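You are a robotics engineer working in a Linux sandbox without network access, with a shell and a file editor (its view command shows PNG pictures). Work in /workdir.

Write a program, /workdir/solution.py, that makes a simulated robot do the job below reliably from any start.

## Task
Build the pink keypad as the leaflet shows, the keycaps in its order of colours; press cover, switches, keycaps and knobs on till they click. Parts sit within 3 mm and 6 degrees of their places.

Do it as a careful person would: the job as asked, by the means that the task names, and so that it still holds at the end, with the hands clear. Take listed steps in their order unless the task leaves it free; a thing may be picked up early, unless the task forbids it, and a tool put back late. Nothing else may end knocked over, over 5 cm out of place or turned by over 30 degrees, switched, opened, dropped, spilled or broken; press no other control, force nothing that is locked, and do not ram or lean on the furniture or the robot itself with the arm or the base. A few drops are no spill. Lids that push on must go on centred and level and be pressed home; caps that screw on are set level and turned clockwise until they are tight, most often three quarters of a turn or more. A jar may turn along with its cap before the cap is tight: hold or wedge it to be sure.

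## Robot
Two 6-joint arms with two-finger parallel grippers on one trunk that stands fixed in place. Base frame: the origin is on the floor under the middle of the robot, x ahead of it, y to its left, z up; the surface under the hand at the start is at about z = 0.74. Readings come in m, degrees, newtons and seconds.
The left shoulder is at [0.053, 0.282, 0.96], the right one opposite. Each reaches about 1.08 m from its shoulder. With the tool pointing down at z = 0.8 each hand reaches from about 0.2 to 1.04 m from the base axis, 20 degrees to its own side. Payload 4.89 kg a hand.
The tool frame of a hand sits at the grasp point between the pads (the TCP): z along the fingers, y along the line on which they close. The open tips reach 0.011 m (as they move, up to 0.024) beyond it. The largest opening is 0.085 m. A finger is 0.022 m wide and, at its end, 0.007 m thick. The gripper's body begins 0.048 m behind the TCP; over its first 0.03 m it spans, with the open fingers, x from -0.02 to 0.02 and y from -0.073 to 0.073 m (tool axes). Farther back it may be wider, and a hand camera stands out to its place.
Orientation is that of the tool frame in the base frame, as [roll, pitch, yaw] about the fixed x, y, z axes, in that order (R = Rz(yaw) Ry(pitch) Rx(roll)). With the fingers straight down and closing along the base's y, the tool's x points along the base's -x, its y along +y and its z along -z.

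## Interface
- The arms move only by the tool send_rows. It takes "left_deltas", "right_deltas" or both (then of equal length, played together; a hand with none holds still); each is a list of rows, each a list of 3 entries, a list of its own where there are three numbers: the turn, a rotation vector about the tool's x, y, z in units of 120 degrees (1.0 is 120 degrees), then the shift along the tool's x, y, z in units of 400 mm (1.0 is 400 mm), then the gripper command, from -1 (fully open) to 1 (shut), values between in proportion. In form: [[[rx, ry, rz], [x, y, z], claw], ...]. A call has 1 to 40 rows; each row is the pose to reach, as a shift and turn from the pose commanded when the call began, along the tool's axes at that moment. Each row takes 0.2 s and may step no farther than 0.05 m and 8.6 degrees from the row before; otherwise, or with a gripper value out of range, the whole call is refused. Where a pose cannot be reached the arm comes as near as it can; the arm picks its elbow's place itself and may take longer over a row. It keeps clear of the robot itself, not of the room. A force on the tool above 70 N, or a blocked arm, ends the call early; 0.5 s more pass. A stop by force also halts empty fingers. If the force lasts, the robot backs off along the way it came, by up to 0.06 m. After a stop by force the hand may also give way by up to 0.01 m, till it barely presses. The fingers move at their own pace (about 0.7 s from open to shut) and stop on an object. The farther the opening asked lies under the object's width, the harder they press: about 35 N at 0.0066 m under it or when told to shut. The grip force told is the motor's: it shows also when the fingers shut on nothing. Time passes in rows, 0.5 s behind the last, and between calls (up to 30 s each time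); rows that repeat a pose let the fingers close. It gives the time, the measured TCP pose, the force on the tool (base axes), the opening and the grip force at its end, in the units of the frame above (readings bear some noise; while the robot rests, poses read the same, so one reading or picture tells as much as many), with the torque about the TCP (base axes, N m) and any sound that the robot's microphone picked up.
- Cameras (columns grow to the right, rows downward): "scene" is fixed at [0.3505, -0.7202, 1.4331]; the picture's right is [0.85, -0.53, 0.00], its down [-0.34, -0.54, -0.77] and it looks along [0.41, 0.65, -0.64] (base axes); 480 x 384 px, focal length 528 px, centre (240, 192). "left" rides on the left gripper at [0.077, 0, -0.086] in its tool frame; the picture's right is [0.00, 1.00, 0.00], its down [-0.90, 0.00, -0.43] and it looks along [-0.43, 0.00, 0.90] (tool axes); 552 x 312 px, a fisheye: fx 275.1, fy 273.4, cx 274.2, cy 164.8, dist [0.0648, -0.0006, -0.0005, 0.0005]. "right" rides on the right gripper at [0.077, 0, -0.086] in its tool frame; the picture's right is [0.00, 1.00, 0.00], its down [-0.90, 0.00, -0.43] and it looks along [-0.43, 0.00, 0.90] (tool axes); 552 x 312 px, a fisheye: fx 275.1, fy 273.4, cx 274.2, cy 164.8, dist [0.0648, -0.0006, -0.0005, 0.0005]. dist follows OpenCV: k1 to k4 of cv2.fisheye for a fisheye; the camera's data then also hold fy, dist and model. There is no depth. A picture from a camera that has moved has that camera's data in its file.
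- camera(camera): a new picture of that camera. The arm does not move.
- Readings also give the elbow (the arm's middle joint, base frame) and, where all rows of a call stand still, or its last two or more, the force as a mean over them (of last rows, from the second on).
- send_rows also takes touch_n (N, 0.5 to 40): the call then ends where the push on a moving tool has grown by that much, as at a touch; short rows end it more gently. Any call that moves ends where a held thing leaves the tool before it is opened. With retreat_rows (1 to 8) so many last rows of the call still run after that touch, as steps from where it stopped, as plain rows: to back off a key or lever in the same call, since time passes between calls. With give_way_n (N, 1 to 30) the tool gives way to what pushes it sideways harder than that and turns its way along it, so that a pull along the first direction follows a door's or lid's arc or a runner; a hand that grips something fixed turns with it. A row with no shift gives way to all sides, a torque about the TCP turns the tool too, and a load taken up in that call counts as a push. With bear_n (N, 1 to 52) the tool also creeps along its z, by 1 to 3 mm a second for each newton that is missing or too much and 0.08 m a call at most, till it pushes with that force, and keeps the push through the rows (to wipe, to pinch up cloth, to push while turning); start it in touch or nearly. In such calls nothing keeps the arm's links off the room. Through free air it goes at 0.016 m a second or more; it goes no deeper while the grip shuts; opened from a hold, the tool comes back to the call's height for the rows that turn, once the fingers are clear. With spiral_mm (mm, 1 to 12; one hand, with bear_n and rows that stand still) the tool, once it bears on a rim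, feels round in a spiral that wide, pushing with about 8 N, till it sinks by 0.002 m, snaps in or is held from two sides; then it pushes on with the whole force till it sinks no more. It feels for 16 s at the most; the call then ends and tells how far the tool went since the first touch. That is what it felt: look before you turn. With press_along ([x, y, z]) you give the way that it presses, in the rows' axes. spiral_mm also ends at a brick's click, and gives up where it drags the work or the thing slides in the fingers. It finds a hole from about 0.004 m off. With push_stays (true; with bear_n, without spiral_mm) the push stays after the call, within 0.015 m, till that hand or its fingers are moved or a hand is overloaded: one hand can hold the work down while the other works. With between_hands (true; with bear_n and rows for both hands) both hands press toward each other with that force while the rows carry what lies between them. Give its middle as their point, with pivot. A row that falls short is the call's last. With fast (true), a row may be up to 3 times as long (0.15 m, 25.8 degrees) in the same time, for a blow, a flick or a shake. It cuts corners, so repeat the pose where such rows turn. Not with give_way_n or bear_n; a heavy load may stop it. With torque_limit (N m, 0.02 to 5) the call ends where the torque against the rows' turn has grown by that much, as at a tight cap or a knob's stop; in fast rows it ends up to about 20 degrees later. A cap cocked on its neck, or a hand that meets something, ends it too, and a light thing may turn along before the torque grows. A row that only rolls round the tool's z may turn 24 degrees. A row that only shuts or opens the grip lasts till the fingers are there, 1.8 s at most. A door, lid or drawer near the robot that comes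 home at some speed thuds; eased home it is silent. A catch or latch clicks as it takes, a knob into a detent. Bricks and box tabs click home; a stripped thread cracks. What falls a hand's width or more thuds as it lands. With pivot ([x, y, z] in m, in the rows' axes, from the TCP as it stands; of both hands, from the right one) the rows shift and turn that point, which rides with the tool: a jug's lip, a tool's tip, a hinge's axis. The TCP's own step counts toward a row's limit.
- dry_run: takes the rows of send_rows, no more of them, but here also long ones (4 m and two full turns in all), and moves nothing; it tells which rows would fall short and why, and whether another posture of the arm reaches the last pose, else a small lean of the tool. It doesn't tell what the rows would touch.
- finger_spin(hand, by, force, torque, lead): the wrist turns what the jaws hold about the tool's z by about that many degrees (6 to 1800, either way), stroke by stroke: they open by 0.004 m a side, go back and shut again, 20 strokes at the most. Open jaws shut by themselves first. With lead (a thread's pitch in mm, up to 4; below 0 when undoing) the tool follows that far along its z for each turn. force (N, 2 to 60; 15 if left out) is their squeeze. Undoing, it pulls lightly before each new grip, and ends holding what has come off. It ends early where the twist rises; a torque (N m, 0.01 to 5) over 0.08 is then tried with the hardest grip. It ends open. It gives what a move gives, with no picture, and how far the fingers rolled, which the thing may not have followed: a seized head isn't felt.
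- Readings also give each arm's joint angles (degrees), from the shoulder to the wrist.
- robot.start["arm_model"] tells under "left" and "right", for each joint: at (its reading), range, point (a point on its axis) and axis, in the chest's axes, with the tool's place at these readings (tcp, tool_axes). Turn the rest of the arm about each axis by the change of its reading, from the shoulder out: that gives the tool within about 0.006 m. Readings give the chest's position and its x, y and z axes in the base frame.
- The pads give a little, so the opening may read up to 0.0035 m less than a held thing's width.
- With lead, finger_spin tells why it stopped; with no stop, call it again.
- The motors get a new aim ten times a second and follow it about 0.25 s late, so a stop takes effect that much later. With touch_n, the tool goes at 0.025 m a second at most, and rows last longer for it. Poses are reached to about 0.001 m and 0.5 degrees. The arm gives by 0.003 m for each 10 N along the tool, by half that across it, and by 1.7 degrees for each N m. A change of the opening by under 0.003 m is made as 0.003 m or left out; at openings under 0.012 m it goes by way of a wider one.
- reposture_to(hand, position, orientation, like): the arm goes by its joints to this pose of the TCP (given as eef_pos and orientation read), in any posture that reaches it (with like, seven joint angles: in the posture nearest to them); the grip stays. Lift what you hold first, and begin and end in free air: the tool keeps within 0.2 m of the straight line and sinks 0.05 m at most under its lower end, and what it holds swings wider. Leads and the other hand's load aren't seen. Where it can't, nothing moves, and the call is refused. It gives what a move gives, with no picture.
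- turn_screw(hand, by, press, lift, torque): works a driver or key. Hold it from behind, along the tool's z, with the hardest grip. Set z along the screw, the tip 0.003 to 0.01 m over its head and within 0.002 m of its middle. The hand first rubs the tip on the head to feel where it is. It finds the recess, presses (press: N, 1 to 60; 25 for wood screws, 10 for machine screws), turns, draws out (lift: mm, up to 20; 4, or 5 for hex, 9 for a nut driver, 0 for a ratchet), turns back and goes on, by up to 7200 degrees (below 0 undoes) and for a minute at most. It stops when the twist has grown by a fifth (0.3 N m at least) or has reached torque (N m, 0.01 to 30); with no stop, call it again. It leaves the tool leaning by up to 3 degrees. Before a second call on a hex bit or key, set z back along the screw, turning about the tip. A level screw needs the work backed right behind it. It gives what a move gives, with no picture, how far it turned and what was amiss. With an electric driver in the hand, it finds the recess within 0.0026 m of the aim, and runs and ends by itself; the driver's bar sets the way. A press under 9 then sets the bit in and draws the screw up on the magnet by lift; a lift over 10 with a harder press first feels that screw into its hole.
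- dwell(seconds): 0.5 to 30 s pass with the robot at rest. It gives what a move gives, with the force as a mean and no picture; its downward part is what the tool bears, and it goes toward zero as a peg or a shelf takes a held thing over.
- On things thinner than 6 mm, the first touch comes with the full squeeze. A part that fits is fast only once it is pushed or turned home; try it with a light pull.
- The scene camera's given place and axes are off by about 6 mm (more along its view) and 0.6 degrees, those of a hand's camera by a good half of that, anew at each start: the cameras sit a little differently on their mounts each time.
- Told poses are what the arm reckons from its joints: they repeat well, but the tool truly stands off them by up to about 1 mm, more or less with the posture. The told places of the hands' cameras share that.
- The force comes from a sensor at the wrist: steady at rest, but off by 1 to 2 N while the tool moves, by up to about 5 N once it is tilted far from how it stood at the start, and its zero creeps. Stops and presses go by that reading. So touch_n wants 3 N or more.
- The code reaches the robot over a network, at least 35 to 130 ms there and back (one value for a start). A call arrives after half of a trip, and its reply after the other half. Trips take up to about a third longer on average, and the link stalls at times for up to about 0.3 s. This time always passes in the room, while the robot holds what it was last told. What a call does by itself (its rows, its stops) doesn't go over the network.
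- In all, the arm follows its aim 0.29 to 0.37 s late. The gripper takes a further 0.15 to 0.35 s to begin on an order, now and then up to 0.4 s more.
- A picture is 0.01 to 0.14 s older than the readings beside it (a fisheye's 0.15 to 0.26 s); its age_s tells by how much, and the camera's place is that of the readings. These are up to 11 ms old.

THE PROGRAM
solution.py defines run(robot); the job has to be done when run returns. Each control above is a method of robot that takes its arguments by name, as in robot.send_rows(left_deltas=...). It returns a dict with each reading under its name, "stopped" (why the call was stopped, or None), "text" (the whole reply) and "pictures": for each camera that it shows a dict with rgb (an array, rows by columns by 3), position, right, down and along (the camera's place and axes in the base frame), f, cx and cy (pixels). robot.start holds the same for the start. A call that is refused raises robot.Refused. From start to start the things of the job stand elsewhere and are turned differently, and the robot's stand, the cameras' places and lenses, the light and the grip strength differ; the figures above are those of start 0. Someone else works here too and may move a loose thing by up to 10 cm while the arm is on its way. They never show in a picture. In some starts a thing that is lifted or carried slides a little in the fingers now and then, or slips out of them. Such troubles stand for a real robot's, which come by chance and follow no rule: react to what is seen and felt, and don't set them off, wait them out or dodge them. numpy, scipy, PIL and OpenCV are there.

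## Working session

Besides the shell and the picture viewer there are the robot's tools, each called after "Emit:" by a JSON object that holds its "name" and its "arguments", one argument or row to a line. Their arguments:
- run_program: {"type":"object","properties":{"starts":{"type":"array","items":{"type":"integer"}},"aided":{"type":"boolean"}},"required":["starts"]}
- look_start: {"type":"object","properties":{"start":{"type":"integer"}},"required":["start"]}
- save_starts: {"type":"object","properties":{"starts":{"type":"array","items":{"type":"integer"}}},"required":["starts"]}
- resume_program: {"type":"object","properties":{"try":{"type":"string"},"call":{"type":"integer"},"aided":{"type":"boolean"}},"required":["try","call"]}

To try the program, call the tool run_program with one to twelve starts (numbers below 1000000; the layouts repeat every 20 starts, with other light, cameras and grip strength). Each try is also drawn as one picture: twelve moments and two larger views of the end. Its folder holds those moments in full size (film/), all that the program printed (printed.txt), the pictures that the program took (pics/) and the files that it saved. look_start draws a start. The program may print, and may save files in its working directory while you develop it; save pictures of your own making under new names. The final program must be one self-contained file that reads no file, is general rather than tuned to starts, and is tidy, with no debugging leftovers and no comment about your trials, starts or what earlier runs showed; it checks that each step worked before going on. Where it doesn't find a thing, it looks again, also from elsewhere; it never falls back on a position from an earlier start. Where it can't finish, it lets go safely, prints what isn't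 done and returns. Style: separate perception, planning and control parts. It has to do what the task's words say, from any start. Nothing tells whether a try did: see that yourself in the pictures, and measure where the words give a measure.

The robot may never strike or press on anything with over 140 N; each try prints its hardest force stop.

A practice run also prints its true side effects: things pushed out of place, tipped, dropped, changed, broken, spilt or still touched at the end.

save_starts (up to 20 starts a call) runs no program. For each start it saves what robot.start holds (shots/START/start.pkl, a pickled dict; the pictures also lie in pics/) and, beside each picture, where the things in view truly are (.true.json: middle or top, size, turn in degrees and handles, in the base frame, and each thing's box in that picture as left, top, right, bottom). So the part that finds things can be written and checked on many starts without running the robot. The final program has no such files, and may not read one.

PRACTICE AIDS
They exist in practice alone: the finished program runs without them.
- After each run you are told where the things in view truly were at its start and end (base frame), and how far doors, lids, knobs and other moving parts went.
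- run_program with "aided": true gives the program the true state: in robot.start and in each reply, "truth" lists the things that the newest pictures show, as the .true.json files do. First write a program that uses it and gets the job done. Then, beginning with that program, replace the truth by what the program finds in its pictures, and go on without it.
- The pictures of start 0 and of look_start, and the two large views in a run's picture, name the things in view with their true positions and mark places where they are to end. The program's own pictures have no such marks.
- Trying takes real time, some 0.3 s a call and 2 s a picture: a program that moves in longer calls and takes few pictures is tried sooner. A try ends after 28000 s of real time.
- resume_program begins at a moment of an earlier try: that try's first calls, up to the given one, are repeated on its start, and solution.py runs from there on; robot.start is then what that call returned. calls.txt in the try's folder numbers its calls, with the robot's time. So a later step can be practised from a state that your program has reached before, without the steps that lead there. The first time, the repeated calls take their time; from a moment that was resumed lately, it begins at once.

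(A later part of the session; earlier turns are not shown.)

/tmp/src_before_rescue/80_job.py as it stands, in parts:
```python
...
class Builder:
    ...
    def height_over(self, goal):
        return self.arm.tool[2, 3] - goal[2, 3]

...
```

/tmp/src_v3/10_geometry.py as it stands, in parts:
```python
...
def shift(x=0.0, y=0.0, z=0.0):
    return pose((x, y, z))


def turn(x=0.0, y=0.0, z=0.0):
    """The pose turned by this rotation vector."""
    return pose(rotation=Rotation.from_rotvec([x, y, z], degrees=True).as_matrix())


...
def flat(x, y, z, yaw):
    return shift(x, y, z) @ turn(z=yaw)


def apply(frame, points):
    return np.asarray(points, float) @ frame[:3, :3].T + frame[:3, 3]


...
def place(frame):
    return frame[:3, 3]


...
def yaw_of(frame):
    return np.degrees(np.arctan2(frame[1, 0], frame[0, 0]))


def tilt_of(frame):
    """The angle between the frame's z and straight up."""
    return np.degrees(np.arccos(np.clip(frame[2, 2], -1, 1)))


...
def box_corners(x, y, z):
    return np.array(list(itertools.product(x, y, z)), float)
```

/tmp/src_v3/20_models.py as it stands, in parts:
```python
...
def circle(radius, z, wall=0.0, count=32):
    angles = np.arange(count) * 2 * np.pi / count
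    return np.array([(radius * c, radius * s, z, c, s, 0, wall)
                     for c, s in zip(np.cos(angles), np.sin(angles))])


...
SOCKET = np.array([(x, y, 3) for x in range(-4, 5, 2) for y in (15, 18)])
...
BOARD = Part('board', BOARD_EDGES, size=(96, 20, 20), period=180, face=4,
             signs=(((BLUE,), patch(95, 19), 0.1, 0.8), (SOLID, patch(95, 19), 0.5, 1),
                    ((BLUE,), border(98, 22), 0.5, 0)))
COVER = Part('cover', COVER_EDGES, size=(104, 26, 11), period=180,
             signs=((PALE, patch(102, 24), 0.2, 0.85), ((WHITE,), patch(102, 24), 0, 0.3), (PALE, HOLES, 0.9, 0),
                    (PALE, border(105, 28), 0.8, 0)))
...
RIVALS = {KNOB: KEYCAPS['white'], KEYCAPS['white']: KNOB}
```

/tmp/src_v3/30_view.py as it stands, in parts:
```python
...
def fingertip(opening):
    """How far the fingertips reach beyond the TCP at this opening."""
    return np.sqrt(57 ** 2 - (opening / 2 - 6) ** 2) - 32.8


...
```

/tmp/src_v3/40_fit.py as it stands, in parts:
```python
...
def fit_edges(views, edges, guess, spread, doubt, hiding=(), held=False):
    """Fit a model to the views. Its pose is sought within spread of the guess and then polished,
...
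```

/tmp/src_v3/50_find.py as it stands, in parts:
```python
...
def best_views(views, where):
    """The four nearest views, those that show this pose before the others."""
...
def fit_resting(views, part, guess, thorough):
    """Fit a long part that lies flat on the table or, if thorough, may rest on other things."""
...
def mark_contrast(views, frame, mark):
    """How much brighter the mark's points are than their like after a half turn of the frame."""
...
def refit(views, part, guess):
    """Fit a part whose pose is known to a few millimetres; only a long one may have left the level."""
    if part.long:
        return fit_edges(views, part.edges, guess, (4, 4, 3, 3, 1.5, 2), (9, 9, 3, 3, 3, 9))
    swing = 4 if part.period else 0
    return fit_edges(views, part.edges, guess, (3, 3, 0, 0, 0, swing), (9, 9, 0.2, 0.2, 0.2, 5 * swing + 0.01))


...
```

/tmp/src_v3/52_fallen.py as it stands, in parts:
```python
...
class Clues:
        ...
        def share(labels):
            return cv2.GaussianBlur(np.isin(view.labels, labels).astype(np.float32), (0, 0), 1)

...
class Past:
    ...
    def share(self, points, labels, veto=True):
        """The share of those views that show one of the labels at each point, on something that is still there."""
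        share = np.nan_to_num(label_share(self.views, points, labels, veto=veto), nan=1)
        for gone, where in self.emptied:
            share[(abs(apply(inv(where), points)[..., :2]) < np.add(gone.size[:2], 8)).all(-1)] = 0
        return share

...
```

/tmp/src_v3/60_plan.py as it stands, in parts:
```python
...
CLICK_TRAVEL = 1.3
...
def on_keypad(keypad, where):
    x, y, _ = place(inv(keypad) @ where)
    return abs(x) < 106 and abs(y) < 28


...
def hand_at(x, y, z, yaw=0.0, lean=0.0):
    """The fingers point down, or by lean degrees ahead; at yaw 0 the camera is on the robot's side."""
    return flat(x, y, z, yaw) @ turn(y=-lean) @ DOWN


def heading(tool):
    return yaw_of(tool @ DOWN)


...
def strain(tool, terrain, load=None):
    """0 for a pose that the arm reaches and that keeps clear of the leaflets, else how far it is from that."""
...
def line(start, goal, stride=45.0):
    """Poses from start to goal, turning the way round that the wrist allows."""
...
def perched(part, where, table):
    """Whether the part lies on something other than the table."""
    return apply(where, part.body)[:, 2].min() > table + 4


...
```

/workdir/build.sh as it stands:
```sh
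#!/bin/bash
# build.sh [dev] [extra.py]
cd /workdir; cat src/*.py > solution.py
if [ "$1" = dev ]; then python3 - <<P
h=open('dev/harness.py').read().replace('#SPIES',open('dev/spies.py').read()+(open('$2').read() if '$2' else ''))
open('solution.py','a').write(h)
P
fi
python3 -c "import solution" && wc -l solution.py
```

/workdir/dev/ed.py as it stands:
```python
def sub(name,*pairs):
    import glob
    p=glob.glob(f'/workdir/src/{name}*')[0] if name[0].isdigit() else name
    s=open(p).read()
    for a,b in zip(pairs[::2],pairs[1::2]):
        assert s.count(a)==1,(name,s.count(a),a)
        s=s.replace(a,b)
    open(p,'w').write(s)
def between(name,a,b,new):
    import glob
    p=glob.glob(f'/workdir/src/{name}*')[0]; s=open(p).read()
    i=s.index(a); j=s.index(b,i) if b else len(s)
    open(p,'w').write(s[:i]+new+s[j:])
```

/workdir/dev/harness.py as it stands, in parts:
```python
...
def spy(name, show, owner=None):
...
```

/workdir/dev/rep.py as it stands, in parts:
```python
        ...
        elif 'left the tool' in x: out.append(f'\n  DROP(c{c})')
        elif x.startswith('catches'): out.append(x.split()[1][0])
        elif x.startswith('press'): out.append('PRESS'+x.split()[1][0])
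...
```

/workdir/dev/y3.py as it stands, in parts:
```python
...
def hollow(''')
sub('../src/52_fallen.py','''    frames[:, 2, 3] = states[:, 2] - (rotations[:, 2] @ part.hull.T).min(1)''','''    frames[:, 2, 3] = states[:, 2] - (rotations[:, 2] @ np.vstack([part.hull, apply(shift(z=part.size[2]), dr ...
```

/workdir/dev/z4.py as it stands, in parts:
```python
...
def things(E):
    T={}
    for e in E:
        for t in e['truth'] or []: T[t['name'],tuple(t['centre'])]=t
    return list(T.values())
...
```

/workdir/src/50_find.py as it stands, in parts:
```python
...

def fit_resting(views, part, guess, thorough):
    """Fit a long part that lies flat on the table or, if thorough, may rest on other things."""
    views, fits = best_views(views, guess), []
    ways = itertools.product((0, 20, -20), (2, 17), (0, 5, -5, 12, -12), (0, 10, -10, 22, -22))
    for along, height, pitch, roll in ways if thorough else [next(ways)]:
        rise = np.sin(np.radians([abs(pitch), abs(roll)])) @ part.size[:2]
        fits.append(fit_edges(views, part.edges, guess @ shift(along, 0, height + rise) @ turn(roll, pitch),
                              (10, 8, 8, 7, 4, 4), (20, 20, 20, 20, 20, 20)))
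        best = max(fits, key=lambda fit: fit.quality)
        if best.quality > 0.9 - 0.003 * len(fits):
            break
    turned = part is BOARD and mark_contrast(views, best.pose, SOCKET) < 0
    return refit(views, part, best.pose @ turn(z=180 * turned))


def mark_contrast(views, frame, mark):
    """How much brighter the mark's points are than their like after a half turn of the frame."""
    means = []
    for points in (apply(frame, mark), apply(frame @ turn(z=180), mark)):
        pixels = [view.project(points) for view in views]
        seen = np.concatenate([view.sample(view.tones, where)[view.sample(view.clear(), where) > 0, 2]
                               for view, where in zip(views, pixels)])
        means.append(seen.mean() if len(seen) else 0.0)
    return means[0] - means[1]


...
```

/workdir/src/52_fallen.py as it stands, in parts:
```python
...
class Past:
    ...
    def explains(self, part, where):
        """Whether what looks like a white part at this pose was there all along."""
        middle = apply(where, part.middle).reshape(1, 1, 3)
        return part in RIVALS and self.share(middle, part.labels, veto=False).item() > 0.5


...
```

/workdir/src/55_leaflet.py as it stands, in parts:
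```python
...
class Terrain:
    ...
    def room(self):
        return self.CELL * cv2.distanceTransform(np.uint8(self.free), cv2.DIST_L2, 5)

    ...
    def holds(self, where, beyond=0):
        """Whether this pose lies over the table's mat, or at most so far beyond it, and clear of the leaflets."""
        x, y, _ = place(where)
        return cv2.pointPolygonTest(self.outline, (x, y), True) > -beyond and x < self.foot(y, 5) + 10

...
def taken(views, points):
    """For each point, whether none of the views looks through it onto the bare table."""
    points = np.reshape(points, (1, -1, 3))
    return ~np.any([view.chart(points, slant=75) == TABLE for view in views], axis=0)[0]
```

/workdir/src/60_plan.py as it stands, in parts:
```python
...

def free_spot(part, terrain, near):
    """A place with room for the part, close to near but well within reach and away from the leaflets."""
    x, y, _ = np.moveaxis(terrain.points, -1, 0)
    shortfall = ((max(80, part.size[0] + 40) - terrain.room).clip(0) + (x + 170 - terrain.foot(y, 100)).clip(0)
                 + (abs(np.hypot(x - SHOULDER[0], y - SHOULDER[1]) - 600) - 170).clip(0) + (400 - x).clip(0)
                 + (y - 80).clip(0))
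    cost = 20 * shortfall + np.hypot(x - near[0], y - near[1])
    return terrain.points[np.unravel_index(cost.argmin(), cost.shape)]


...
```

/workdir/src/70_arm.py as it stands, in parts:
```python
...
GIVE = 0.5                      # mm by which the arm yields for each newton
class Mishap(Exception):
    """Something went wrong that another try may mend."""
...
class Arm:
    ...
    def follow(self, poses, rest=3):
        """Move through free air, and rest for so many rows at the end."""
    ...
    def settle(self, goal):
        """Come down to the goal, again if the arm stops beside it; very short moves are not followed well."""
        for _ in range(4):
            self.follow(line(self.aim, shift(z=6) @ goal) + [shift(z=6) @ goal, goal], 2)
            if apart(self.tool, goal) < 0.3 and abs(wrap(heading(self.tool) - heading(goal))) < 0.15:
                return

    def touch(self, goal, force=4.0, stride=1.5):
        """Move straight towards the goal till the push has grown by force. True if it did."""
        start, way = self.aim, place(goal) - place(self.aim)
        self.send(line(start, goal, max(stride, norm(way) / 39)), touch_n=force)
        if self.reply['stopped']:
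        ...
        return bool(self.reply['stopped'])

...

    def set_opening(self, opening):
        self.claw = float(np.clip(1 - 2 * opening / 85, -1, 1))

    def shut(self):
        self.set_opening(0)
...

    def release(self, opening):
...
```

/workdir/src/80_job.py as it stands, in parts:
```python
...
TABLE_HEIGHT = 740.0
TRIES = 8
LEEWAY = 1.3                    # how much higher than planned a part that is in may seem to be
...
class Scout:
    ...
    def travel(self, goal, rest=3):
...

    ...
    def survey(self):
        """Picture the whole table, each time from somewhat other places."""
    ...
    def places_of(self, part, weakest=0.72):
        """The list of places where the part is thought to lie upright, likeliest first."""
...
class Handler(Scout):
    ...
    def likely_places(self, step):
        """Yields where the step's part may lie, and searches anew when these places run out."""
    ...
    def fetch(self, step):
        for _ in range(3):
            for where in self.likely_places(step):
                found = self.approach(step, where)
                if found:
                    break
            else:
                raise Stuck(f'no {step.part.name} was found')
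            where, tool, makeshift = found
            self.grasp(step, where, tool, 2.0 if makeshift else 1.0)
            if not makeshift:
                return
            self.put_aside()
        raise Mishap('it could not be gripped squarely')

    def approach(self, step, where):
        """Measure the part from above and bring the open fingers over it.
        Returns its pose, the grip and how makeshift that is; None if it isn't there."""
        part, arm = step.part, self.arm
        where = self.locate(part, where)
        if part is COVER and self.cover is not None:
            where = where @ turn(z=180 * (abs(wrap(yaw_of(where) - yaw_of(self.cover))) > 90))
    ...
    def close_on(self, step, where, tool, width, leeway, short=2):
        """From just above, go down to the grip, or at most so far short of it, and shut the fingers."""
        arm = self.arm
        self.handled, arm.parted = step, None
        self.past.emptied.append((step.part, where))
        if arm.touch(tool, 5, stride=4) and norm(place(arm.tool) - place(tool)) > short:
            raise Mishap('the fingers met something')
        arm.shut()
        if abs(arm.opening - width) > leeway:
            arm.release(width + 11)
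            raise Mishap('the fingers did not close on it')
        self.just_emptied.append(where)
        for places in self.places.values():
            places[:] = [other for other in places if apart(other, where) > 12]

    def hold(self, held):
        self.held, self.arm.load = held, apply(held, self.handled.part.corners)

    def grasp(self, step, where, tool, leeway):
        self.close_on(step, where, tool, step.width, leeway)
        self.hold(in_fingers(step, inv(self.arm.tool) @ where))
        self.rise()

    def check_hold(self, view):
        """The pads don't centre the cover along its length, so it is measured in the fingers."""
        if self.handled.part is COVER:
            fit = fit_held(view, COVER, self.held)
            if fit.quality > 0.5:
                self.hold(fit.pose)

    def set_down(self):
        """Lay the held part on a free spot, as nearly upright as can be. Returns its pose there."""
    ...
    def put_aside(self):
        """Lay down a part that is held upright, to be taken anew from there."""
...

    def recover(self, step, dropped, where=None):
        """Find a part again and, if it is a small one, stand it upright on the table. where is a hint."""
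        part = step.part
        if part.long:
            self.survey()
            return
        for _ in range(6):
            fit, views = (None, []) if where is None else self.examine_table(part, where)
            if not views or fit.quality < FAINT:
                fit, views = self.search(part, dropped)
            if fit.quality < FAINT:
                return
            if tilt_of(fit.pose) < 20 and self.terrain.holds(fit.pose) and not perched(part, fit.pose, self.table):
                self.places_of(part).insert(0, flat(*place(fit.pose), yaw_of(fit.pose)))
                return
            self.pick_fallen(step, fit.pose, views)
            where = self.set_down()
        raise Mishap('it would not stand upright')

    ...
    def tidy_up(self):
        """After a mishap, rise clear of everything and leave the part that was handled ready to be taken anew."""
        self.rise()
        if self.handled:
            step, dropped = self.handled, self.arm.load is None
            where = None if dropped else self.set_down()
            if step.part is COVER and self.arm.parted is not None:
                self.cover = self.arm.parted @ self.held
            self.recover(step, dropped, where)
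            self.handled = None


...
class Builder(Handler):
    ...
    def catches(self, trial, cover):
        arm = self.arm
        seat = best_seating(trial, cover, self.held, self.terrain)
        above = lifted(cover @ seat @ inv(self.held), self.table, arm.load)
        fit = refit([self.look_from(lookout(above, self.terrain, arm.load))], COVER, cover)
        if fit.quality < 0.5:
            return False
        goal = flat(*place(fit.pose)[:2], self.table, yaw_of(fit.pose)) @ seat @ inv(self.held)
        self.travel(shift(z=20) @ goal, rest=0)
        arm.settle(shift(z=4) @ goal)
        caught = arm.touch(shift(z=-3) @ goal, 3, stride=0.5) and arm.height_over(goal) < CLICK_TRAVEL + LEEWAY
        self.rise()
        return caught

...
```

View /workdir/viz/a.png

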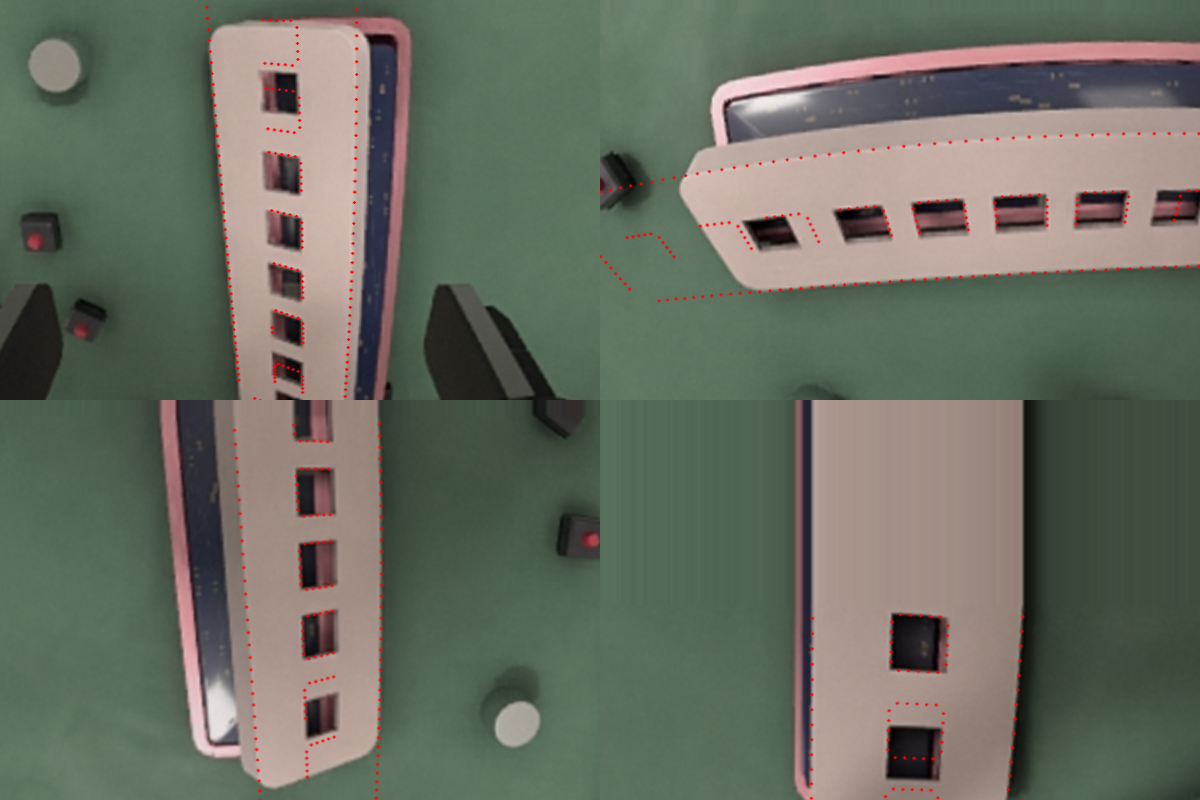

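```bash
cd /workdir && cat > /tmp/e.py <<'E'
import sys; sys.path.insert(0,'dev')
from ed import *
between('50_find','def fit_resting(','def mark_contrast(','''def fit_resting(views, part, guess, thorough):
    """Fit a long part that lies flat on the table or, if thorough, may rest on other things.
    A fit that is out by whole key places looks fair too, so those shifts are tried as well."""
    def fit_at(where):
        return fit_edges(views, part.edges, where, (10, 8, 8, 7, 4, 4), (20, 20, 20, 20, 20, 20))

    views, fits = best_views(views, guess), []
    ways = itertools.product((0, 20, -20), (2, 17), (0, 5, -5, 12, -12), (0, 11, -11, 25, -25))
    for along, height, pitch, roll in ways if thorough else [next(ways)]:
        rise = np.sin(np.radians([abs(pitch), abs(roll)])) @ part.size[:2]
        fits.append(fit_at(guess @ shift(along, 0, height + rise) @ turn(roll, pitch)))
        best = max(fits, key=lambda fit: fit.quality)
        if best.quality > 0.9 - 0.003 * len(fits):
            break
    if thorough:
        shifted = [fit_at(best.pose @ shift(22 * places)) for places in (-3, -2, -1, 1, 2, 3)]
        best = max([best, *shifted], key=lambda fit: fit.quality)
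    turned = part is BOARD and mark_contrast(views, best.pose, SOCKET) < 0
    return refit(views, part, best.pose @ turn(z=180 * turned))


''')
sub('52_fallen','''        """Whether what looks like a white part at this pose was there all along."""
        middle = apply(where, part.middle).reshape(1, 1, 3)
        return part in RIVALS and self.share(middle, part.labels, veto=False).item() > 0.5''',
'''        """Whether what looks like the part at this pose was there all along."""
        return self.share(apply(where, part.middle).reshape(1, 1, 3), part.labels, veto=False).item() > 0.5''')
sub('60_plan','def free_spot(','''def way_out(part, where, tool, views, terrain):
    """The shift by which the tool had best drag a part that is hemmed in: over bare ground, to where there is room."""
    frame, half = flat(*apply(where, part.middle)[:2], terrain.table + 3, yaw_of(where)), np.array(part.size[:2])
    points = box_corners(*(np.arange(-reach, reach, 3) for reach in half + 80), (0,))
    others = points[taken(views, apply(frame, points)) & (abs(points[:, :2]) > half + 6).any(1), :2]

    def cost(way):
        local = apply(inv(frame), place(way @ frame))[:2]
        swept, around = ((abs(others - share * local) - half).max(1) for share in (0.5, 1))
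        return 2 * (swept < 0).sum() + (around < 20).sum() + 10 * strain(way @ tool, terrain) + 0.2 * norm(local)

    return min((shift(*point) for length in (35, 60) for point in circle(length, 0, count=16)[:, :3]), key=cost)


def free_spot(''')
sub('80_job','''TRIES = 8''','''TRIES = 10''',
'''        if arm.touch(tool, 5, stride=4) and norm(place(arm.tool) - place(tool)) > short:
            raise Mishap('the fingers met something')
        arm.shut()
        if abs(arm.opening - width) > leeway:
            arm.release(width + 11)
            raise Mishap('the fingers did not close on it')
''','''        if arm.touch(tool, 5, stride=4) and norm(place(arm.tool) - place(tool)) > short:
            self.make_room(step.part, where)
            raise Mishap('the fingers met something')
        arm.shut()
        if abs(arm.opening - width) > leeway:
            arm.release(width + 11)
            self.make_room(step.part, where)
            raise Mishap('the fingers did not close on it')
''','''    def hold(self, held):''','''    def make_room(self, part, where):
        """After a grip has failed, set the fingertips on the part and drag it away from its neighbours."""
        arm = self.arm
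        if part is BOARD or on_keypad(self.keypad, where) and (part is not COVER or tilt_of(where) < 8):
            return
        x, y, middle = apply(where, part.middle)
        tool = hand_at(x, y, apply(where, part.body)[:, 2].max() + fingertip(0), heading(arm.aim))
        self.rise()
        arm.shut()
        self.travel(shift(z=10) @ tool, rest=0)
        if arm.touch(hand_at(x, y, middle + fingertip(0), heading(tool))):
            arm.wipe(way_out(part, where, tool, self.views, self.terrain))

    def hold(self, held):''',
'''        self.rise()
        return flat(*spot, yaw_of(tool @ self.held))
''','''        self.rise()
        self.follow_cover()
        return flat(*spot, yaw_of(tool @ self.held))

    def follow_cover(self):
        """Keep track of which way round the cover lies once it has left the fingers."""
        if self.handled.part is COVER and self.cover is not None:
            self.cover = self.arm.parted @ self.held
''','''        if part.long:
            self.survey()
            return
''','''        if part.long:
            self.survey()
            self.places_of(part).extend([where] * (where is not None))
            return
''','''            if tilt_of(fit.pose) < 20 and self.terrain.holds(fit.pose) and not perched(part, fit.pose, self.table):
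''','''            astray = perched(part, fit.pose, self.table) or on_keypad(self.keypad, fit.pose)
            if tilt_of(fit.pose) < 20 and self.terrain.holds(fit.pose) and not astray:
''','''            where = None if dropped else self.set_down()
            if step.part is COVER and self.arm.parted is not None:
                self.cover = self.arm.parted @ self.held
''','''            where = None if dropped else self.set_down()
            if dropped and step.part.long and self.arm.parted is not None:
                self.follow_cover()
                fell = self.arm.parted @ self.held
                where = flat(*place(fell)[:2], self.table, yaw_of(fell))
''','''                self.put_aside()
                return
        raise Mishap("it did not tell the cover's ends apart")
''','''                self.put_aside()
                return
            break
        self.put_aside()
        self.survey()
        self.fetch(cover)
        self.put_aside()
        raise Mishap("its ends could not be told apart")
''','''        goal = flat(*place(fit.pose)[:2], self.table, yaw_of(fit.pose)) @ seat @ inv(self.held)
        self.travel(shift(z=20) @ goal, rest=0)
        arm.settle(shift(z=4) @ goal)
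        caught = arm.touch(shift(z=-3) @ goal, 3, stride=0.5) and arm.height_over(goal) < CLICK_TRAVEL + LEEWAY
''','''        goal = flat(*place(fit.pose @ seat), yaw_of(fit.pose @ seat)) @ inv(self.held)
        self.travel(shift(z=20) @ goal, rest=0)
        arm.settle(shift(z=6) @ goal)
        caught = arm.touch(shift(z=-3) @ goal, 3, stride=0.5) and arm.height_over(goal) < CLICK_TRAVEL + 3
''')
sub('70_arm','''    def set_opening(''','''    def wipe(self, way):
        """From a light touch, bear down a little and shift sideways."""
        start = shift(z=-5 * GIVE) @ self.aim
        self.follow([start] + line(start, way @ start, 5), rest=0)

    def set_opening(''')
E
python3 /tmp/e.py; sed -n '/def tell_ends/,/def line_up/p' src/80_job.py; grep -h "refit q" runs/03[12]*/trace.txt | head -0; for d in runs/029* runs/03*; do grep -B6 "catches" $d/trace.txt | grep "refit q" | awk '{printf "%s ",$0; print ""}' | sed 's/.*refit q//' ; done | head -12
```

```text
    def tell_ends(self, cover, keycap):
        """Find out which way round the cover lies. Its ends look alike, but a keycap catches only
        over its own hole; so one is tried there from both ends, gently and far short of its click."""
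        trial = replace(keycap, seat=inv(cover.seat) @ keycap.seat)
        self.fetch(keycap)
        for where in self.likely_places(cover):
            where = self.locate(COVER, where)
            fitting = [way for way in (where, where @ turn(z=180)) if self.catches(trial, way)]
            if len(fitting) == 1:
                self.cover = fitting[0]
                self.places_of(COVER).insert(0, self.cover)
                self.put_aside()
                return
            break
        self.put_aside()
        self.survey()
        self.fetch(cover)
        self.put_aside()
        raise Mishap("its ends could not be told apart")

    def catches(self, trial, cover):
        arm = self.arm
        seat = best_seating(trial, cover, self.held, self.terrain)
        above = lifted(cover @ seat @ inv(self.held), self.table, arm.load)
        fit = refit([self.look_from(lookout(above, self.terrain, arm.load))], COVER, cover)
        if fit.quality < 0.5:
            return False
        goal = flat(*place(fit.pose @ seat), yaw_of(fit.pose @ seat)) @ inv(self.held)
        self.travel(shift(z=20) @ goal, rest=0)
        arm.settle(shift(z=6) @ goal)
        caught = arm.touch(shift(z=-3) @ goal, 3, stride=0.5) and arm.height_over(goal) < CLICK_TRAVEL + 3
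        self.rise()
        return caught

    def line_up(self, step):
 1.00 d [-0.09  0.48 -0.68] r [ 0.91  0.46 -0.03] 
 0.97 d [ 0.11  0.12 -0.53] r [-1.64 -0.27  0.  ] 
 1.00 d [ 0.3   0.19 -0.06] r [-0.22 -0.14 -0.06] 
 1.00 d [-0.23  0.15 -0.02] r [-0.43 -0.12 -0.12] 
 1.00 d [-0.02  0.39  0.34] r [-0.25  0.38 -0.07] 
 1.00 d [0.28 0.37 0.1 ] r [-0.32 -0.25 -0.04] 
 1.00 d [-0.3  -0.31 -0.34] r [ 0.35  0.3  -0.04] 
 0.99 d [ 0.21  0.82 -0.13] r [-0.81  0.13 -0.1 ] 
 1.00 d [-0.58  0.48  0.98] r [-0.46  0.15  0.02] 
 1.00 d [ 1.34 -0.95  0.85] r [-0.15 -0.06 -0.15] 
 1.00 d [ 0.34  0.22 -0.63] r [ 1.13 -0.19 -0.08] 
 1.00 d [-0.53  0.54 -0.45] r [-0.97 -0.06 -0.11] 
```

```bash
cd /workdir && cat > /tmp/e.py <<'E'
import sys; sys.path.insert(0,'dev')
from ed import *
sub('80_job','''        for where in self.likely_places(cover):
''','''        for where in itertools.islice(self.likely_places(cover), 3):
''','''            break
        self.put_aside()
        self.survey()
        self.fetch(cover)
''','''        self.put_aside()
        self.fetch(cover)
''','''raise Mishap("its ends could not be told apart")''','''raise Mishap('its ends could not be told apart where it lay')''')
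open('dev/spies.py','a').write('''spy('way_out', lambda r, p, w, *a: f'DRAG {place(r)[:2].round()} from {place(w).round()}')
''')
sub('dev/rep.py',"        elif x.startswith('catches')","        elif x.startswith('way_out'): out.append('DRAG')\n        elif x.startswith('catches')")
E
python3 /tmp/e.py; ./build.sh dev dev/x3.py; cat > dev/r.sh <<'E'
python3 /workdir/dev/rep.py $1 | sed 's/\(sw| \)\+/sw.. /g; s/\(..ke| \)\+/ke.. /g; s/<c\([0-9]*\) v\([0-9]*\) [a-z ]*: \([a-z]* [a-z]* \?[a-z]*\)[^>]*>/<c\1 v\2 \3>/g; s/laid([^)]*) //g; s/ SP / /g' | cut -c1-${2:-500}
E
chmod +x dev/r.sh
```

```text
1983 solution.py
```

Emit:
{"name": "run_program", "arguments": {
  "starts": [73,75,76,77,78,79],
  "aided": true
}}

```text
start 73: the program ran to its end; ended at 1942 s after 1152 calls; force stops 0; side effects: none; picture: runs/033_start73/film.png
truly, at the start (base frame, m): keypad case middle [0.651, -0.122, 0.75], turned 90.0 degrees; keypad battery middle [0.605, -0.391, 0.745], turned -96.0 degrees; keypad board middle [0.553, 0.137, 0.75], turned -174.0 degrees; keypad cover middle [0.562, -0.108, 0.746], turned -92.0 degrees; key switch middle [0.759, 0.13, 0.748], turned 63.0 degrees; white keycap middle [0.789, -0.322, 0.745], turned -109.0 degrees; key switch middle [0.45, 0.046, 0.748], turned 19.0 degrees; yellow keycap middle [0.5, -0.101, 0.745], turned 123.0 degrees; key switch middle [0.629, 0.041, 0.748], turned -132.0 degrees; teal keycap middle [0.505, -0.224, 0.745], turned 63.0 degrees; key switch middle [0.772, -0.211, 0.748], turned 168.0 degrees; purple keycap middle [0.564, -0.293, 0.745], turned 163.0 degrees; key switch middle [0.725, -0.256, 0.748], turned -24.0 degrees; red keycap middle [0.655, -0.266, 0.745], turned -86.0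 degrees; key switch middle [0.458, 0.158, 0.748], turned -6.0 degrees; green keycap middle [0.696, -0.299, 0.745], turned -137.0 degrees
truly, at the end (base frame, m): keypad case middle [0.652, -0.121, 0.75], turned 90.0 degrees; keypad battery middle [0.649, -0.122, 0.75], turned -90.0 degrees; keypad board middle [0.649, -0.121, 0.766], turned 90.0 degrees; keypad cover middle [0.649, -0.121, 0.758], turned 90.0 degrees; key switch middle [0.649, -0.11, 0.766], turned -90.0 degrees; white keycap middle [0.65, -0.176, 0.775], turned 161.0 degrees; key switch middle [0.65, -0.176, 0.766], turned -90.0 degrees; yellow keycap middle [0.649, -0.154, 0.775], turned 166.0 degrees; key switch middle [0.649, -0.154, 0.766], turned -90.0 degrees; teal keycap middle [0.649, -0.132, 0.775], turned -149.0 degrees; key switch middle [0.649, -0.066, 0.766], turned -180.0 degrees; purple keycap middle [0.649, -0.11, 0.775], turned -16.0 degrees; key switch middle [0.649, -0.088, 0.766], turned 0.0 degrees; red keycap middle [0.649, -0.088, 0.775], turned -86.0 degrees; key switch middle [0.649, -0.132, 0.766], turned 1.0 degrees; green keycap middle [0.649, -0.066, 0.775], turned -126.0 degrees
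yellow keycap: injected
yellow keycap: it slipped out of the fingers
cover: the arm was stopped: stopped in row 2 (right hand): the held thing left the tool; the commanded pose is now the measured one
cover: it slipped out of the fingers
cover: the arm was stopped: stopped in row 2 (right hand): the held thing left the tool; the commanded pose is now the measured one
cover: it slipped out of the fingers
switch: injected
switch: injected
switch: it slipped out of the fingers
switch: injected
yellow keycap: injected
teal keycap: injected
green keycap: injected
knob: injected
END done 17 real 1177

start 75: the program ran to its end; ended at 1610 s after 970 calls; force stops 0; side effects: none; picture: runs/033_start75/film.png
truly, at the start (base frame, m): keypad case middle [0.673, 0.029, 0.75], turned -93.0 degrees; keypad battery middle [0.785, -0.255, 0.745], turned -33.0 degrees; keypad board middle [0.59, 0.225, 0.75], turned -153.0 degrees; keypad cover middle [0.579, -0.034, 0.746], turned -86.0 degrees; key switch middle [0.456, 0.071, 0.748], turned 142.0 degrees; white keycap middle [0.762, -0.125, 0.745], turned -93.0 degrees; key switch middle [0.741, -0.013, 0.748], turned 89.0 degrees; yellow keycap middle [0.712, -0.295, 0.745], turned 11.0 degrees; key switch middle [0.747, 0.276, 0.748], turned -99.0 degrees; teal keycap middle [0.652, -0.244, 0.745], turned 42.0 degrees; key switch middle [0.588, -0.201, 0.748], turned 175.0 degrees; purple keycap middle [0.646, -0.201, 0.745], turned -171.0 degrees; key switch middle [0.5, -0.034, 0.748], turned 40.0 degrees; red keycap middle [0.727, -0.176, 0.745], turned -134.0 degrees; key switch middle [0.448, -0.026, 0.748], turned 20.0 degrees; green keycap middle [0.496, 0.006, 0.745], turned 13.0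 degrees
truly, at the end (base frame, m): keypad case middle [0.672, 0.029, 0.75], turned -93.0 degrees; keypad battery middle [0.674, 0.029, 0.75], turned 87.0 degrees; keypad board middle [0.674, 0.029, 0.766], turned -93.0 degrees; keypad cover middle [0.674, 0.029, 0.758], turned -93.0 degrees; key switch middle [0.673, -0.004, 0.766], turned 87.0 degrees; white keycap middle [0.677, 0.084, 0.775], turned 84.0 degrees; key switch middle [0.674, 0.018, 0.766], turned 87.0 degrees; yellow keycap middle [0.676, 0.062, 0.775], turned 147.0 degrees; key switch middle [0.671, -0.026, 0.766], turned -92.0 degrees; teal keycap middle [0.675, 0.04, 0.775], turned 39.0 degrees; key switch middle [0.675, 0.04, 0.766], turned 177.0 degrees; purple keycap middle [0.674, 0.018, 0.775], turned 6.0 degrees; key switch middle [0.677, 0.084, 0.766], turned -93.0 degrees; red keycap middle [0.673, -0.004, 0.775], turned 134.0 degrees; key switch middle [0.676, 0.062, 0.766], turned -3.0 degrees; green keycap middle [0.671, -0.026, 0.775], turned 11.0 degrees
board: injected
yellow keycap: injected
cover: injected
switch: injected
switch: injected
yellow keycap: injected
knob: injected
knob: injected
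END done 17 real 939

start 76: the program ran to its end; ended at 2577 s after 1456 calls; force stops 0; side effects: none; picture: runs/033_start76/film.png
truly, at the start (base frame, m): keypad case middle [0.612, -0.15, 0.75], turned -90.0 degrees; keypad battery middle [0.538, -0.295, 0.745], turned -9.0 degrees; keypad board middle [0.433, -0.066, 0.75], turned -135.0 degrees; keypad cover middle [0.446, -0.163, 0.746], turned 39.0 degrees; key switch middle [0.55, 0.098, 0.748], turned -122.0 degrees; white keycap middle [0.534, -0.379, 0.745], turned -136.0 degrees; key switch middle [0.597, 0.075, 0.748], turned -178.0 degrees; yellow keycap middle [0.604, -0.015, 0.745], turned -120.0 degrees; key switch middle [0.434, 0.117, 0.748], turned -109.0 degrees; teal keycap middle [0.605, -0.347, 0.745], turned 123.0 degrees; key switch middle [0.672, -0.242, 0.748], turned -140.0 degrees; purple keycap middle [0.71, -0.409, 0.745], turned -159.0 degrees; key switch middle [0.681, -0.158, 0.748], turned -148.0 degrees; red keycap middle [0.479, -0.443, 0.745], turned 134.0 degrees; key switch middle [0.655, 0.099, 0.748], turned -87.0 degrees; green keycap middle [0.721, -0.365, 0.745], turned 109.0 degrees
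truly, at the end (base frame, m): keypad case middle [0.615, -0.153, 0.75], turned -90.0 degrees; keypad battery middle [0.617, -0.152, 0.75], turned 90.0 degrees; keypad board middle [0.617, -0.153, 0.766], turned -90.0 degrees; keypad cover middle [0.617, -0.153, 0.758], turned -91.0 degrees; key switch middle [0.617, -0.186, 0.766], turned -91.0 degrees; white keycap middle [0.618, -0.098, 0.775], turned 43.0 degrees; key switch middle [0.617, -0.164, 0.766], turned -1.0 degrees; yellow keycap middle [0.618, -0.12, 0.775], turned 40.0 degrees; key switch middle [0.618, -0.098, 0.766], turned 89.0 degrees; teal keycap middle [0.617, -0.142, 0.775], turned 122.0 degrees; key switch middle [0.617, -0.142, 0.766], turned 179.0 degrees; purple keycap middle [0.617, -0.164, 0.775], turned 21.0 degrees; key switch middle [0.617, -0.208, 0.766], turned -1.0 degrees; red keycap middle [0.617, -0.186, 0.775], turned 74.0 degrees; key switch middle [0.618, -0.12, 0.766], turned -91.0 degrees; green keycap middle [0.617, -0.208, 0.775], turned 108.0 degrees
battery: injected
battery: it did not go in
battery: it did not go in
board: injected
yellow keycap: injected
switch: injected
switch: injected
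switch: the fingers met something
yellow keycap: injected
yellow keycap: it slipped out of the fingers
red keycap: injected
knob: injected
knob: injected
END done 17 real 1500

start 77: the program ran to its end; ended at 1547 s after 904 calls; force stops 0; side effects: none; picture: runs/033_start77/film.png
truly, at the start (base frame, m): keypad case middle [0.601, -0.034, 0.75], turned -94.0 degrees; keypad battery middle [0.7, -0.255, 0.745], turned -140.0 degrees; keypad board middle [0.403, 0.202, 0.75], turned 100.0 degrees; keypad cover middle [0.468, -0.247, 0.746], turned 15.0 degrees; key switch middle [0.737, -0.046, 0.748], turned 172.0 degrees; white keycap middle [0.419, -0.097, 0.745], turned 138.0 degrees; key switch middle [0.513, 0.167, 0.748], turned 44.0 degrees; yellow keycap middle [0.707, -0.101, 0.745], turned -25.0 degrees; key switch middle [0.566, 0.177, 0.748], turned 80.0 degrees; teal keycap middle [0.638, -0.269, 0.745], turned -157.0 degrees; key switch middle [0.672, 0.143, 0.748], turned 107.0 degrees; purple keycap middle [0.747, -0.138, 0.745], turned -174.0 degrees; key switch middle [0.475, 0.203, 0.748], turned -131.0 degrees; red keycap middle [0.736, -0.34, 0.745], turned -103.0 degrees; key switch middle [0.377, 0.163, 0.748], turned 135.0 degrees; green keycap middle [0.696, -0.141, 0.745], turned -170.0 degrees
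truly, at the end (base frame, m): keypad case middle [0.603, -0.035, 0.75], turned -93.0 degrees; keypad battery middle [0.605, -0.035, 0.75], turned -93.0 degrees; keypad board middle [0.605, -0.035, 0.766], turned -93.0 degrees; keypad cover middle [0.605, -0.035, 0.758], turned -94.0 degrees; key switch middle [0.607, -0.002, 0.766], turned 176.0 degrees; white keycap middle [0.608, 0.02, 0.775], turned -46.0 degrees; key switch middle [0.603, -0.068, 0.766], turned -4.0 degrees; yellow keycap middle [0.607, -0.002, 0.775], turned -44.0 degrees; key switch middle [0.604, -0.046, 0.766], turned -94.0 degrees; teal keycap middle [0.606, -0.024, 0.775], turned 169.0 degrees; key switch middle [0.608, 0.02, 0.766], turned 86.0 degrees; purple keycap middle [0.604, -0.046, 0.775], turned 93.0 degrees; key switch middle [0.606, -0.024, 0.766], turned -93.0 degrees; red keycap middle [0.603, -0.068, 0.775], turned -107.0 degrees; key switch middle [0.602, -0.09, 0.766], turned 86.0 degrees; green keycap middle [0.602, -0.09, 0.775], turned -173.0 degrees
cover: injected
cover: the fingers met something
switch: injected
yellow keycap: injected
teal keycap: injected
knob: injected
END done 17 real 847

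start 78: the program ran to its end; ended at 1745 s after 1036 calls; force stops 0; side effects: none; picture: runs/033_start78/film.png
truly, at the start (base frame, m): keypad case middle [0.605, -0.101, 0.75], turned -92.0 degrees; keypad battery middle [0.64, -0.292, 0.745], turned -3.0 degrees; keypad board middle [0.642, 0.118, 0.75], turned 48.0 degrees; keypad cover middle [0.523, -0.131, 0.746], turned -85.0 degrees; key switch middle [0.476, 0.159, 0.748], turned -139.0 degrees; white keycap middle [0.62, -0.343, 0.745], turned 126.0 degrees; key switch middle [0.515, 0.105, 0.748], turned -70.0 degrees; yellow keycap middle [0.708, -0.259, 0.745], turned -2.0 degrees; key switch middle [0.726, -0.13, 0.748], turned -95.0 degrees; teal keycap middle [0.486, -0.357, 0.745], turned -174.0 degrees; key switch middle [0.601, -0.256, 0.748], turned 24.0 degrees; purple keycap middle [0.437, -0.093, 0.745], turned 18.0 degrees; key switch middle [0.419, 0.021, 0.748], turned -180.0 degrees; red keycap middle [0.503, -0.311, 0.745], turned 80.0 degrees; key switch middle [0.717, -0.084, 0.748], turned 55.0 degrees; green keycap middle [0.787, -0.383, 0.745], turned 180.0 degrees
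truly, at the end (base frame, m): keypad case middle [0.606, -0.101, 0.75], turned -91.0 degrees; keypad battery middle [0.609, -0.101, 0.75], turned 89.0 degrees; keypad board middle [0.609, -0.101, 0.766], turned -91.0 degrees; keypad cover middle [0.609, -0.101, 0.758], turned -91.0 degrees; key switch middle [0.61, -0.046, 0.766], turned 179.0 degrees; white keycap middle [0.61, -0.046, 0.775], turned -56.0 degrees; key switch middle [0.609, -0.068, 0.766], turned -91.0 degrees; yellow keycap middle [0.609, -0.068, 0.775], turned -94.0 degrees; key switch middle [0.608, -0.134, 0.766], turned -2.0 degrees; teal keycap middle [0.609, -0.09, 0.775], turned -175.0 degrees; key switch middle [0.609, -0.09, 0.766], turned -2.0 degrees; purple keycap middle [0.609, -0.112, 0.775], turned -151.0 degrees; key switch middle [0.608, -0.156, 0.766], turned 178.0 degrees; red keycap middle [0.608, -0.134, 0.775], turned -94.0 degrees; key switch middle [0.609, -0.112, 0.766], turned -91.0 degrees; green keycap middle [0.608, -0.156, 0.775], turned 28.0 degrees
battery: injected
board: injected
yellow keycap: injected
cover: injected
switch: injected
switch: injected
purple keycap: injected
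red keycap: injected
knob: injected
END done 17 real 981

start 79: the program ran to its end; ended at 2661 s after 1480 calls; force stops 0; side effects: none; picture: runs/033_start79/film.png
truly, at the start (base frame, m): keypad case middle [0.648, -0.05, 0.75], turned -94.0 degrees; keypad battery middle [0.728, -0.16, 0.745], turned 58.0 degrees; keypad board middle [0.606, 0.152, 0.75], turned -12.0 degrees; keypad cover middle [0.517, -0.035, 0.746], turned 84.0 degrees; key switch middle [0.573, 0.251, 0.748], turned 81.0 degrees; white keycap middle [0.47, -0.305, 0.745], turned 168.0 degrees; key switch middle [0.471, 0.147, 0.748], turned 72.0 degrees; yellow keycap middle [0.609, -0.286, 0.745], turned -84.0 degrees; key switch middle [0.583, -0.121, 0.748], turned -93.0 degrees; teal keycap middle [0.567, -0.172, 0.745], turned -113.0 degrees; key switch middle [0.635, 0.244, 0.748], turned -102.0 degrees; purple keycap middle [0.397, -0.247, 0.745], turned -31.0 degrees; key switch middle [0.62, 0.082, 0.748], turned 102.0 degrees; red keycap middle [0.443, -0.004, 0.745], turned 77.0 degrees; key switch middle [0.504, 0.294, 0.748], turned 175.0 degrees; green keycap middle [0.588, 0.046, 0.745], turned 108.0 degrees
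truly, at the end (base frame, m): keypad case middle [0.647, -0.047, 0.75], turned -92.0 degrees; keypad battery middle [0.649, -0.047, 0.75], turned -92.0 degrees; keypad board middle [0.649, -0.047, 0.766], turned -92.0 degrees; keypad cover middle [0.649, -0.047, 0.758], turned -92.0 degrees; key switch middle [0.647, -0.102, 0.766], turned 88.0 degrees; white keycap middle [0.651, 0.008, 0.775], turned -161.0 degrees; key switch middle [0.651, 0.008, 0.766], turned 178.0 degrees; yellow keycap middle [0.65, -0.014, 0.775], turned -93.0 degrees; key switch middle [0.65, -0.014, 0.766], turned -92.0 degrees; teal keycap middle [0.65, -0.036, 0.775], turned -93.0 degrees; key switch middle [0.65, -0.036, 0.766], turned -92.0 degrees; purple keycap middle [0.649, -0.058, 0.775], turned 147.0 degrees; key switch middle [0.648, -0.08, 0.766], turned 178.0 degrees; red keycap middle [0.658, -0.118, 0.768], turned -72.0 degrees; key switch middle [0.649, -0.058, 0.766], turned -2.0 degrees; green keycap middle [0.581, 0.046, 0.745], turned 102.0 degrees
cover: injected
cover: it did not click
cover: the arm was stopped: stopped in row 6 (right hand): the held thing left the tool; the commanded pose is now the measured one
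cover: it slipped out of the fingers
switch: injected
switch: injected
switch: injected
white keycap: injected
teal keycap: injected
teal keycap: it slipped out of the fingers
red keycap: injected
red keycap: the fingers did not close on it
red keycap: the fingers did not close on it
red keycap: the fingers did not close on it
red keycap: the fingers did not close on it
red keycap: the fingers did not close on it
red keycap: the fingers did not close on it
red keycap: the fingers did not close on it
Stopped because no red keycap was found. Not done: red keycap, green keycap, knob, knob.
END done 13 real 1542
```

```bash
cd /workdir; dev/r.sh 033 420 | grep -E "start|DRAG|did not|met some|arm was|cover" | cut -c1-420; grep -h "way_out" runs/033*/trace.txt; grep -A14 "INJECT keycap" runs/033_start79/trace.txt | tail -15 | cut -c1-200
```

```text
033_start73 ba| bo| 
  DROP(c223) <c223 v77 the arm was> <c224 v77 it slipped out> S 
  DROP(c251) <c251 v88 the arm was> <c252 v88 it slipped out> S co| 
033_start75 ba| 
  INJ(cover c257) PRESSF S rest(cover 0.96 750 21) rest(cover 0.97 750 21) co| 
033_start76 
  INJ(battery c58) S n4 [K.67 t9/e2 t7 v48] [K.70 t3/e3 t7 v52] [T.79 t0/e2 t0 v57] <c160 v61 it did not> [T.86 t0/e1 t0 v66] <c193 v70 it did not> [T.87 t0/e1 t0 v75] ba| 
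  INJ(switch c666) S n2 S S n5 [T.34 t0/e1 t0 v255] DRAG <c787 v258 met something> S n2 [T.43 t0/e1 t0 v271] sw.. none(v292) ke.. 
033_start77 ba| bo| T F 
  INJ(cover c150) PRESSF S DRAG <c185 v57 met something> S co| 
033_start78 
  INJ(cover c333) S rest(cover 0.51 756 7) rest(cover 0.99 762 9) co| 
033_start79 ba| bo| T F 
  INJ(cover c148) S rest(cover 0.34 750 7) rest(cover 1.00 753 7) PRESSF <c207 v62 it did not> 
  DROP(c209) <c209 v62 the arm was> <c210 v62 it slipped out> S rest(cover 0.69 753 9) rest(cover 0.99 755 8) PRESST co| 
  INJ(keycap c887) PRESSF S n0 [K.83 t175/e0 t176 v283] <c941 v283 did not close> S n3 [K.85 t169/e1 t176 v316] <c1018 v316 did not close> S n5 [K.85 t168/e1 t175 v345] <c1086 v345 did not close> S n0 [K.85 t172/e1 t176 v366] <c1135 v366 did not close> S n1 [K.85 t171/e1 t176 v391] <c1195 v391 did not close> S n5 [K.86 t172/e1 t176 v420] <c1264 v420 did not close> S n0 [K.85 t167/e1 t176 v441] <c1313 v441 did not clo
[1379 c786 v258] way_out DRAG [25. 25.] from [ 654. -198.  741.]
[305 c184 v57] way_out DRAG [-13.  32.] from [542. -30. 741.]
[1508 c887 v262] !! INJECT keycap
[1508 c887 v262] !! red keycap: injected
[1516 c891 v262]    send {'touch_n': 4.0} z 801.5 err [-0.1   0.25 -0.08] F [0.7, 1.2, 0.0] w 0.0 
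[1518 c892 v262] press False
[1541 c911 v271] survey 
[1541 c911 v271] strays 0 []
[1559 c919 v275] fit_fallen K q0.07 t90 true e154 t176 at [652.33  35.66 765.08]
[1580 c928 v279] fit_fallen K q0.18 t87 true e30 t176 at [655.92 -94.32 787.66]
[1601 c937 v283] fit_fallen K q0.83 t175 true e0 t176 at [ 653.42 -117.79  769.01]
[1601 c937 v283] rescue_grips w 18.3 heading 51 lean 0 righting (-58, np.float64(118.3693151627008)) mid [-5.   -0.   29.39]
[1608 c939 v283]    send {'touch_n': 5} z 798.3 err [-0.37  0.14  0.1 ] F [0.6, 1.0, -0.2] w 31.1 
[1612 c941 v283] !! red keycap: the fingers did not close on it
[1634 c960 v292] survey 
[1634 c960 v292] strays 3 [array([ 354., -422.]), array([ 332., -422.]), array([ 400., -436.])]
[1648 c966 v294]    send {} z 842.9 err [-4.69  0.    2.17] F [0.9, 0.8, -0.3] w 85.1 
```

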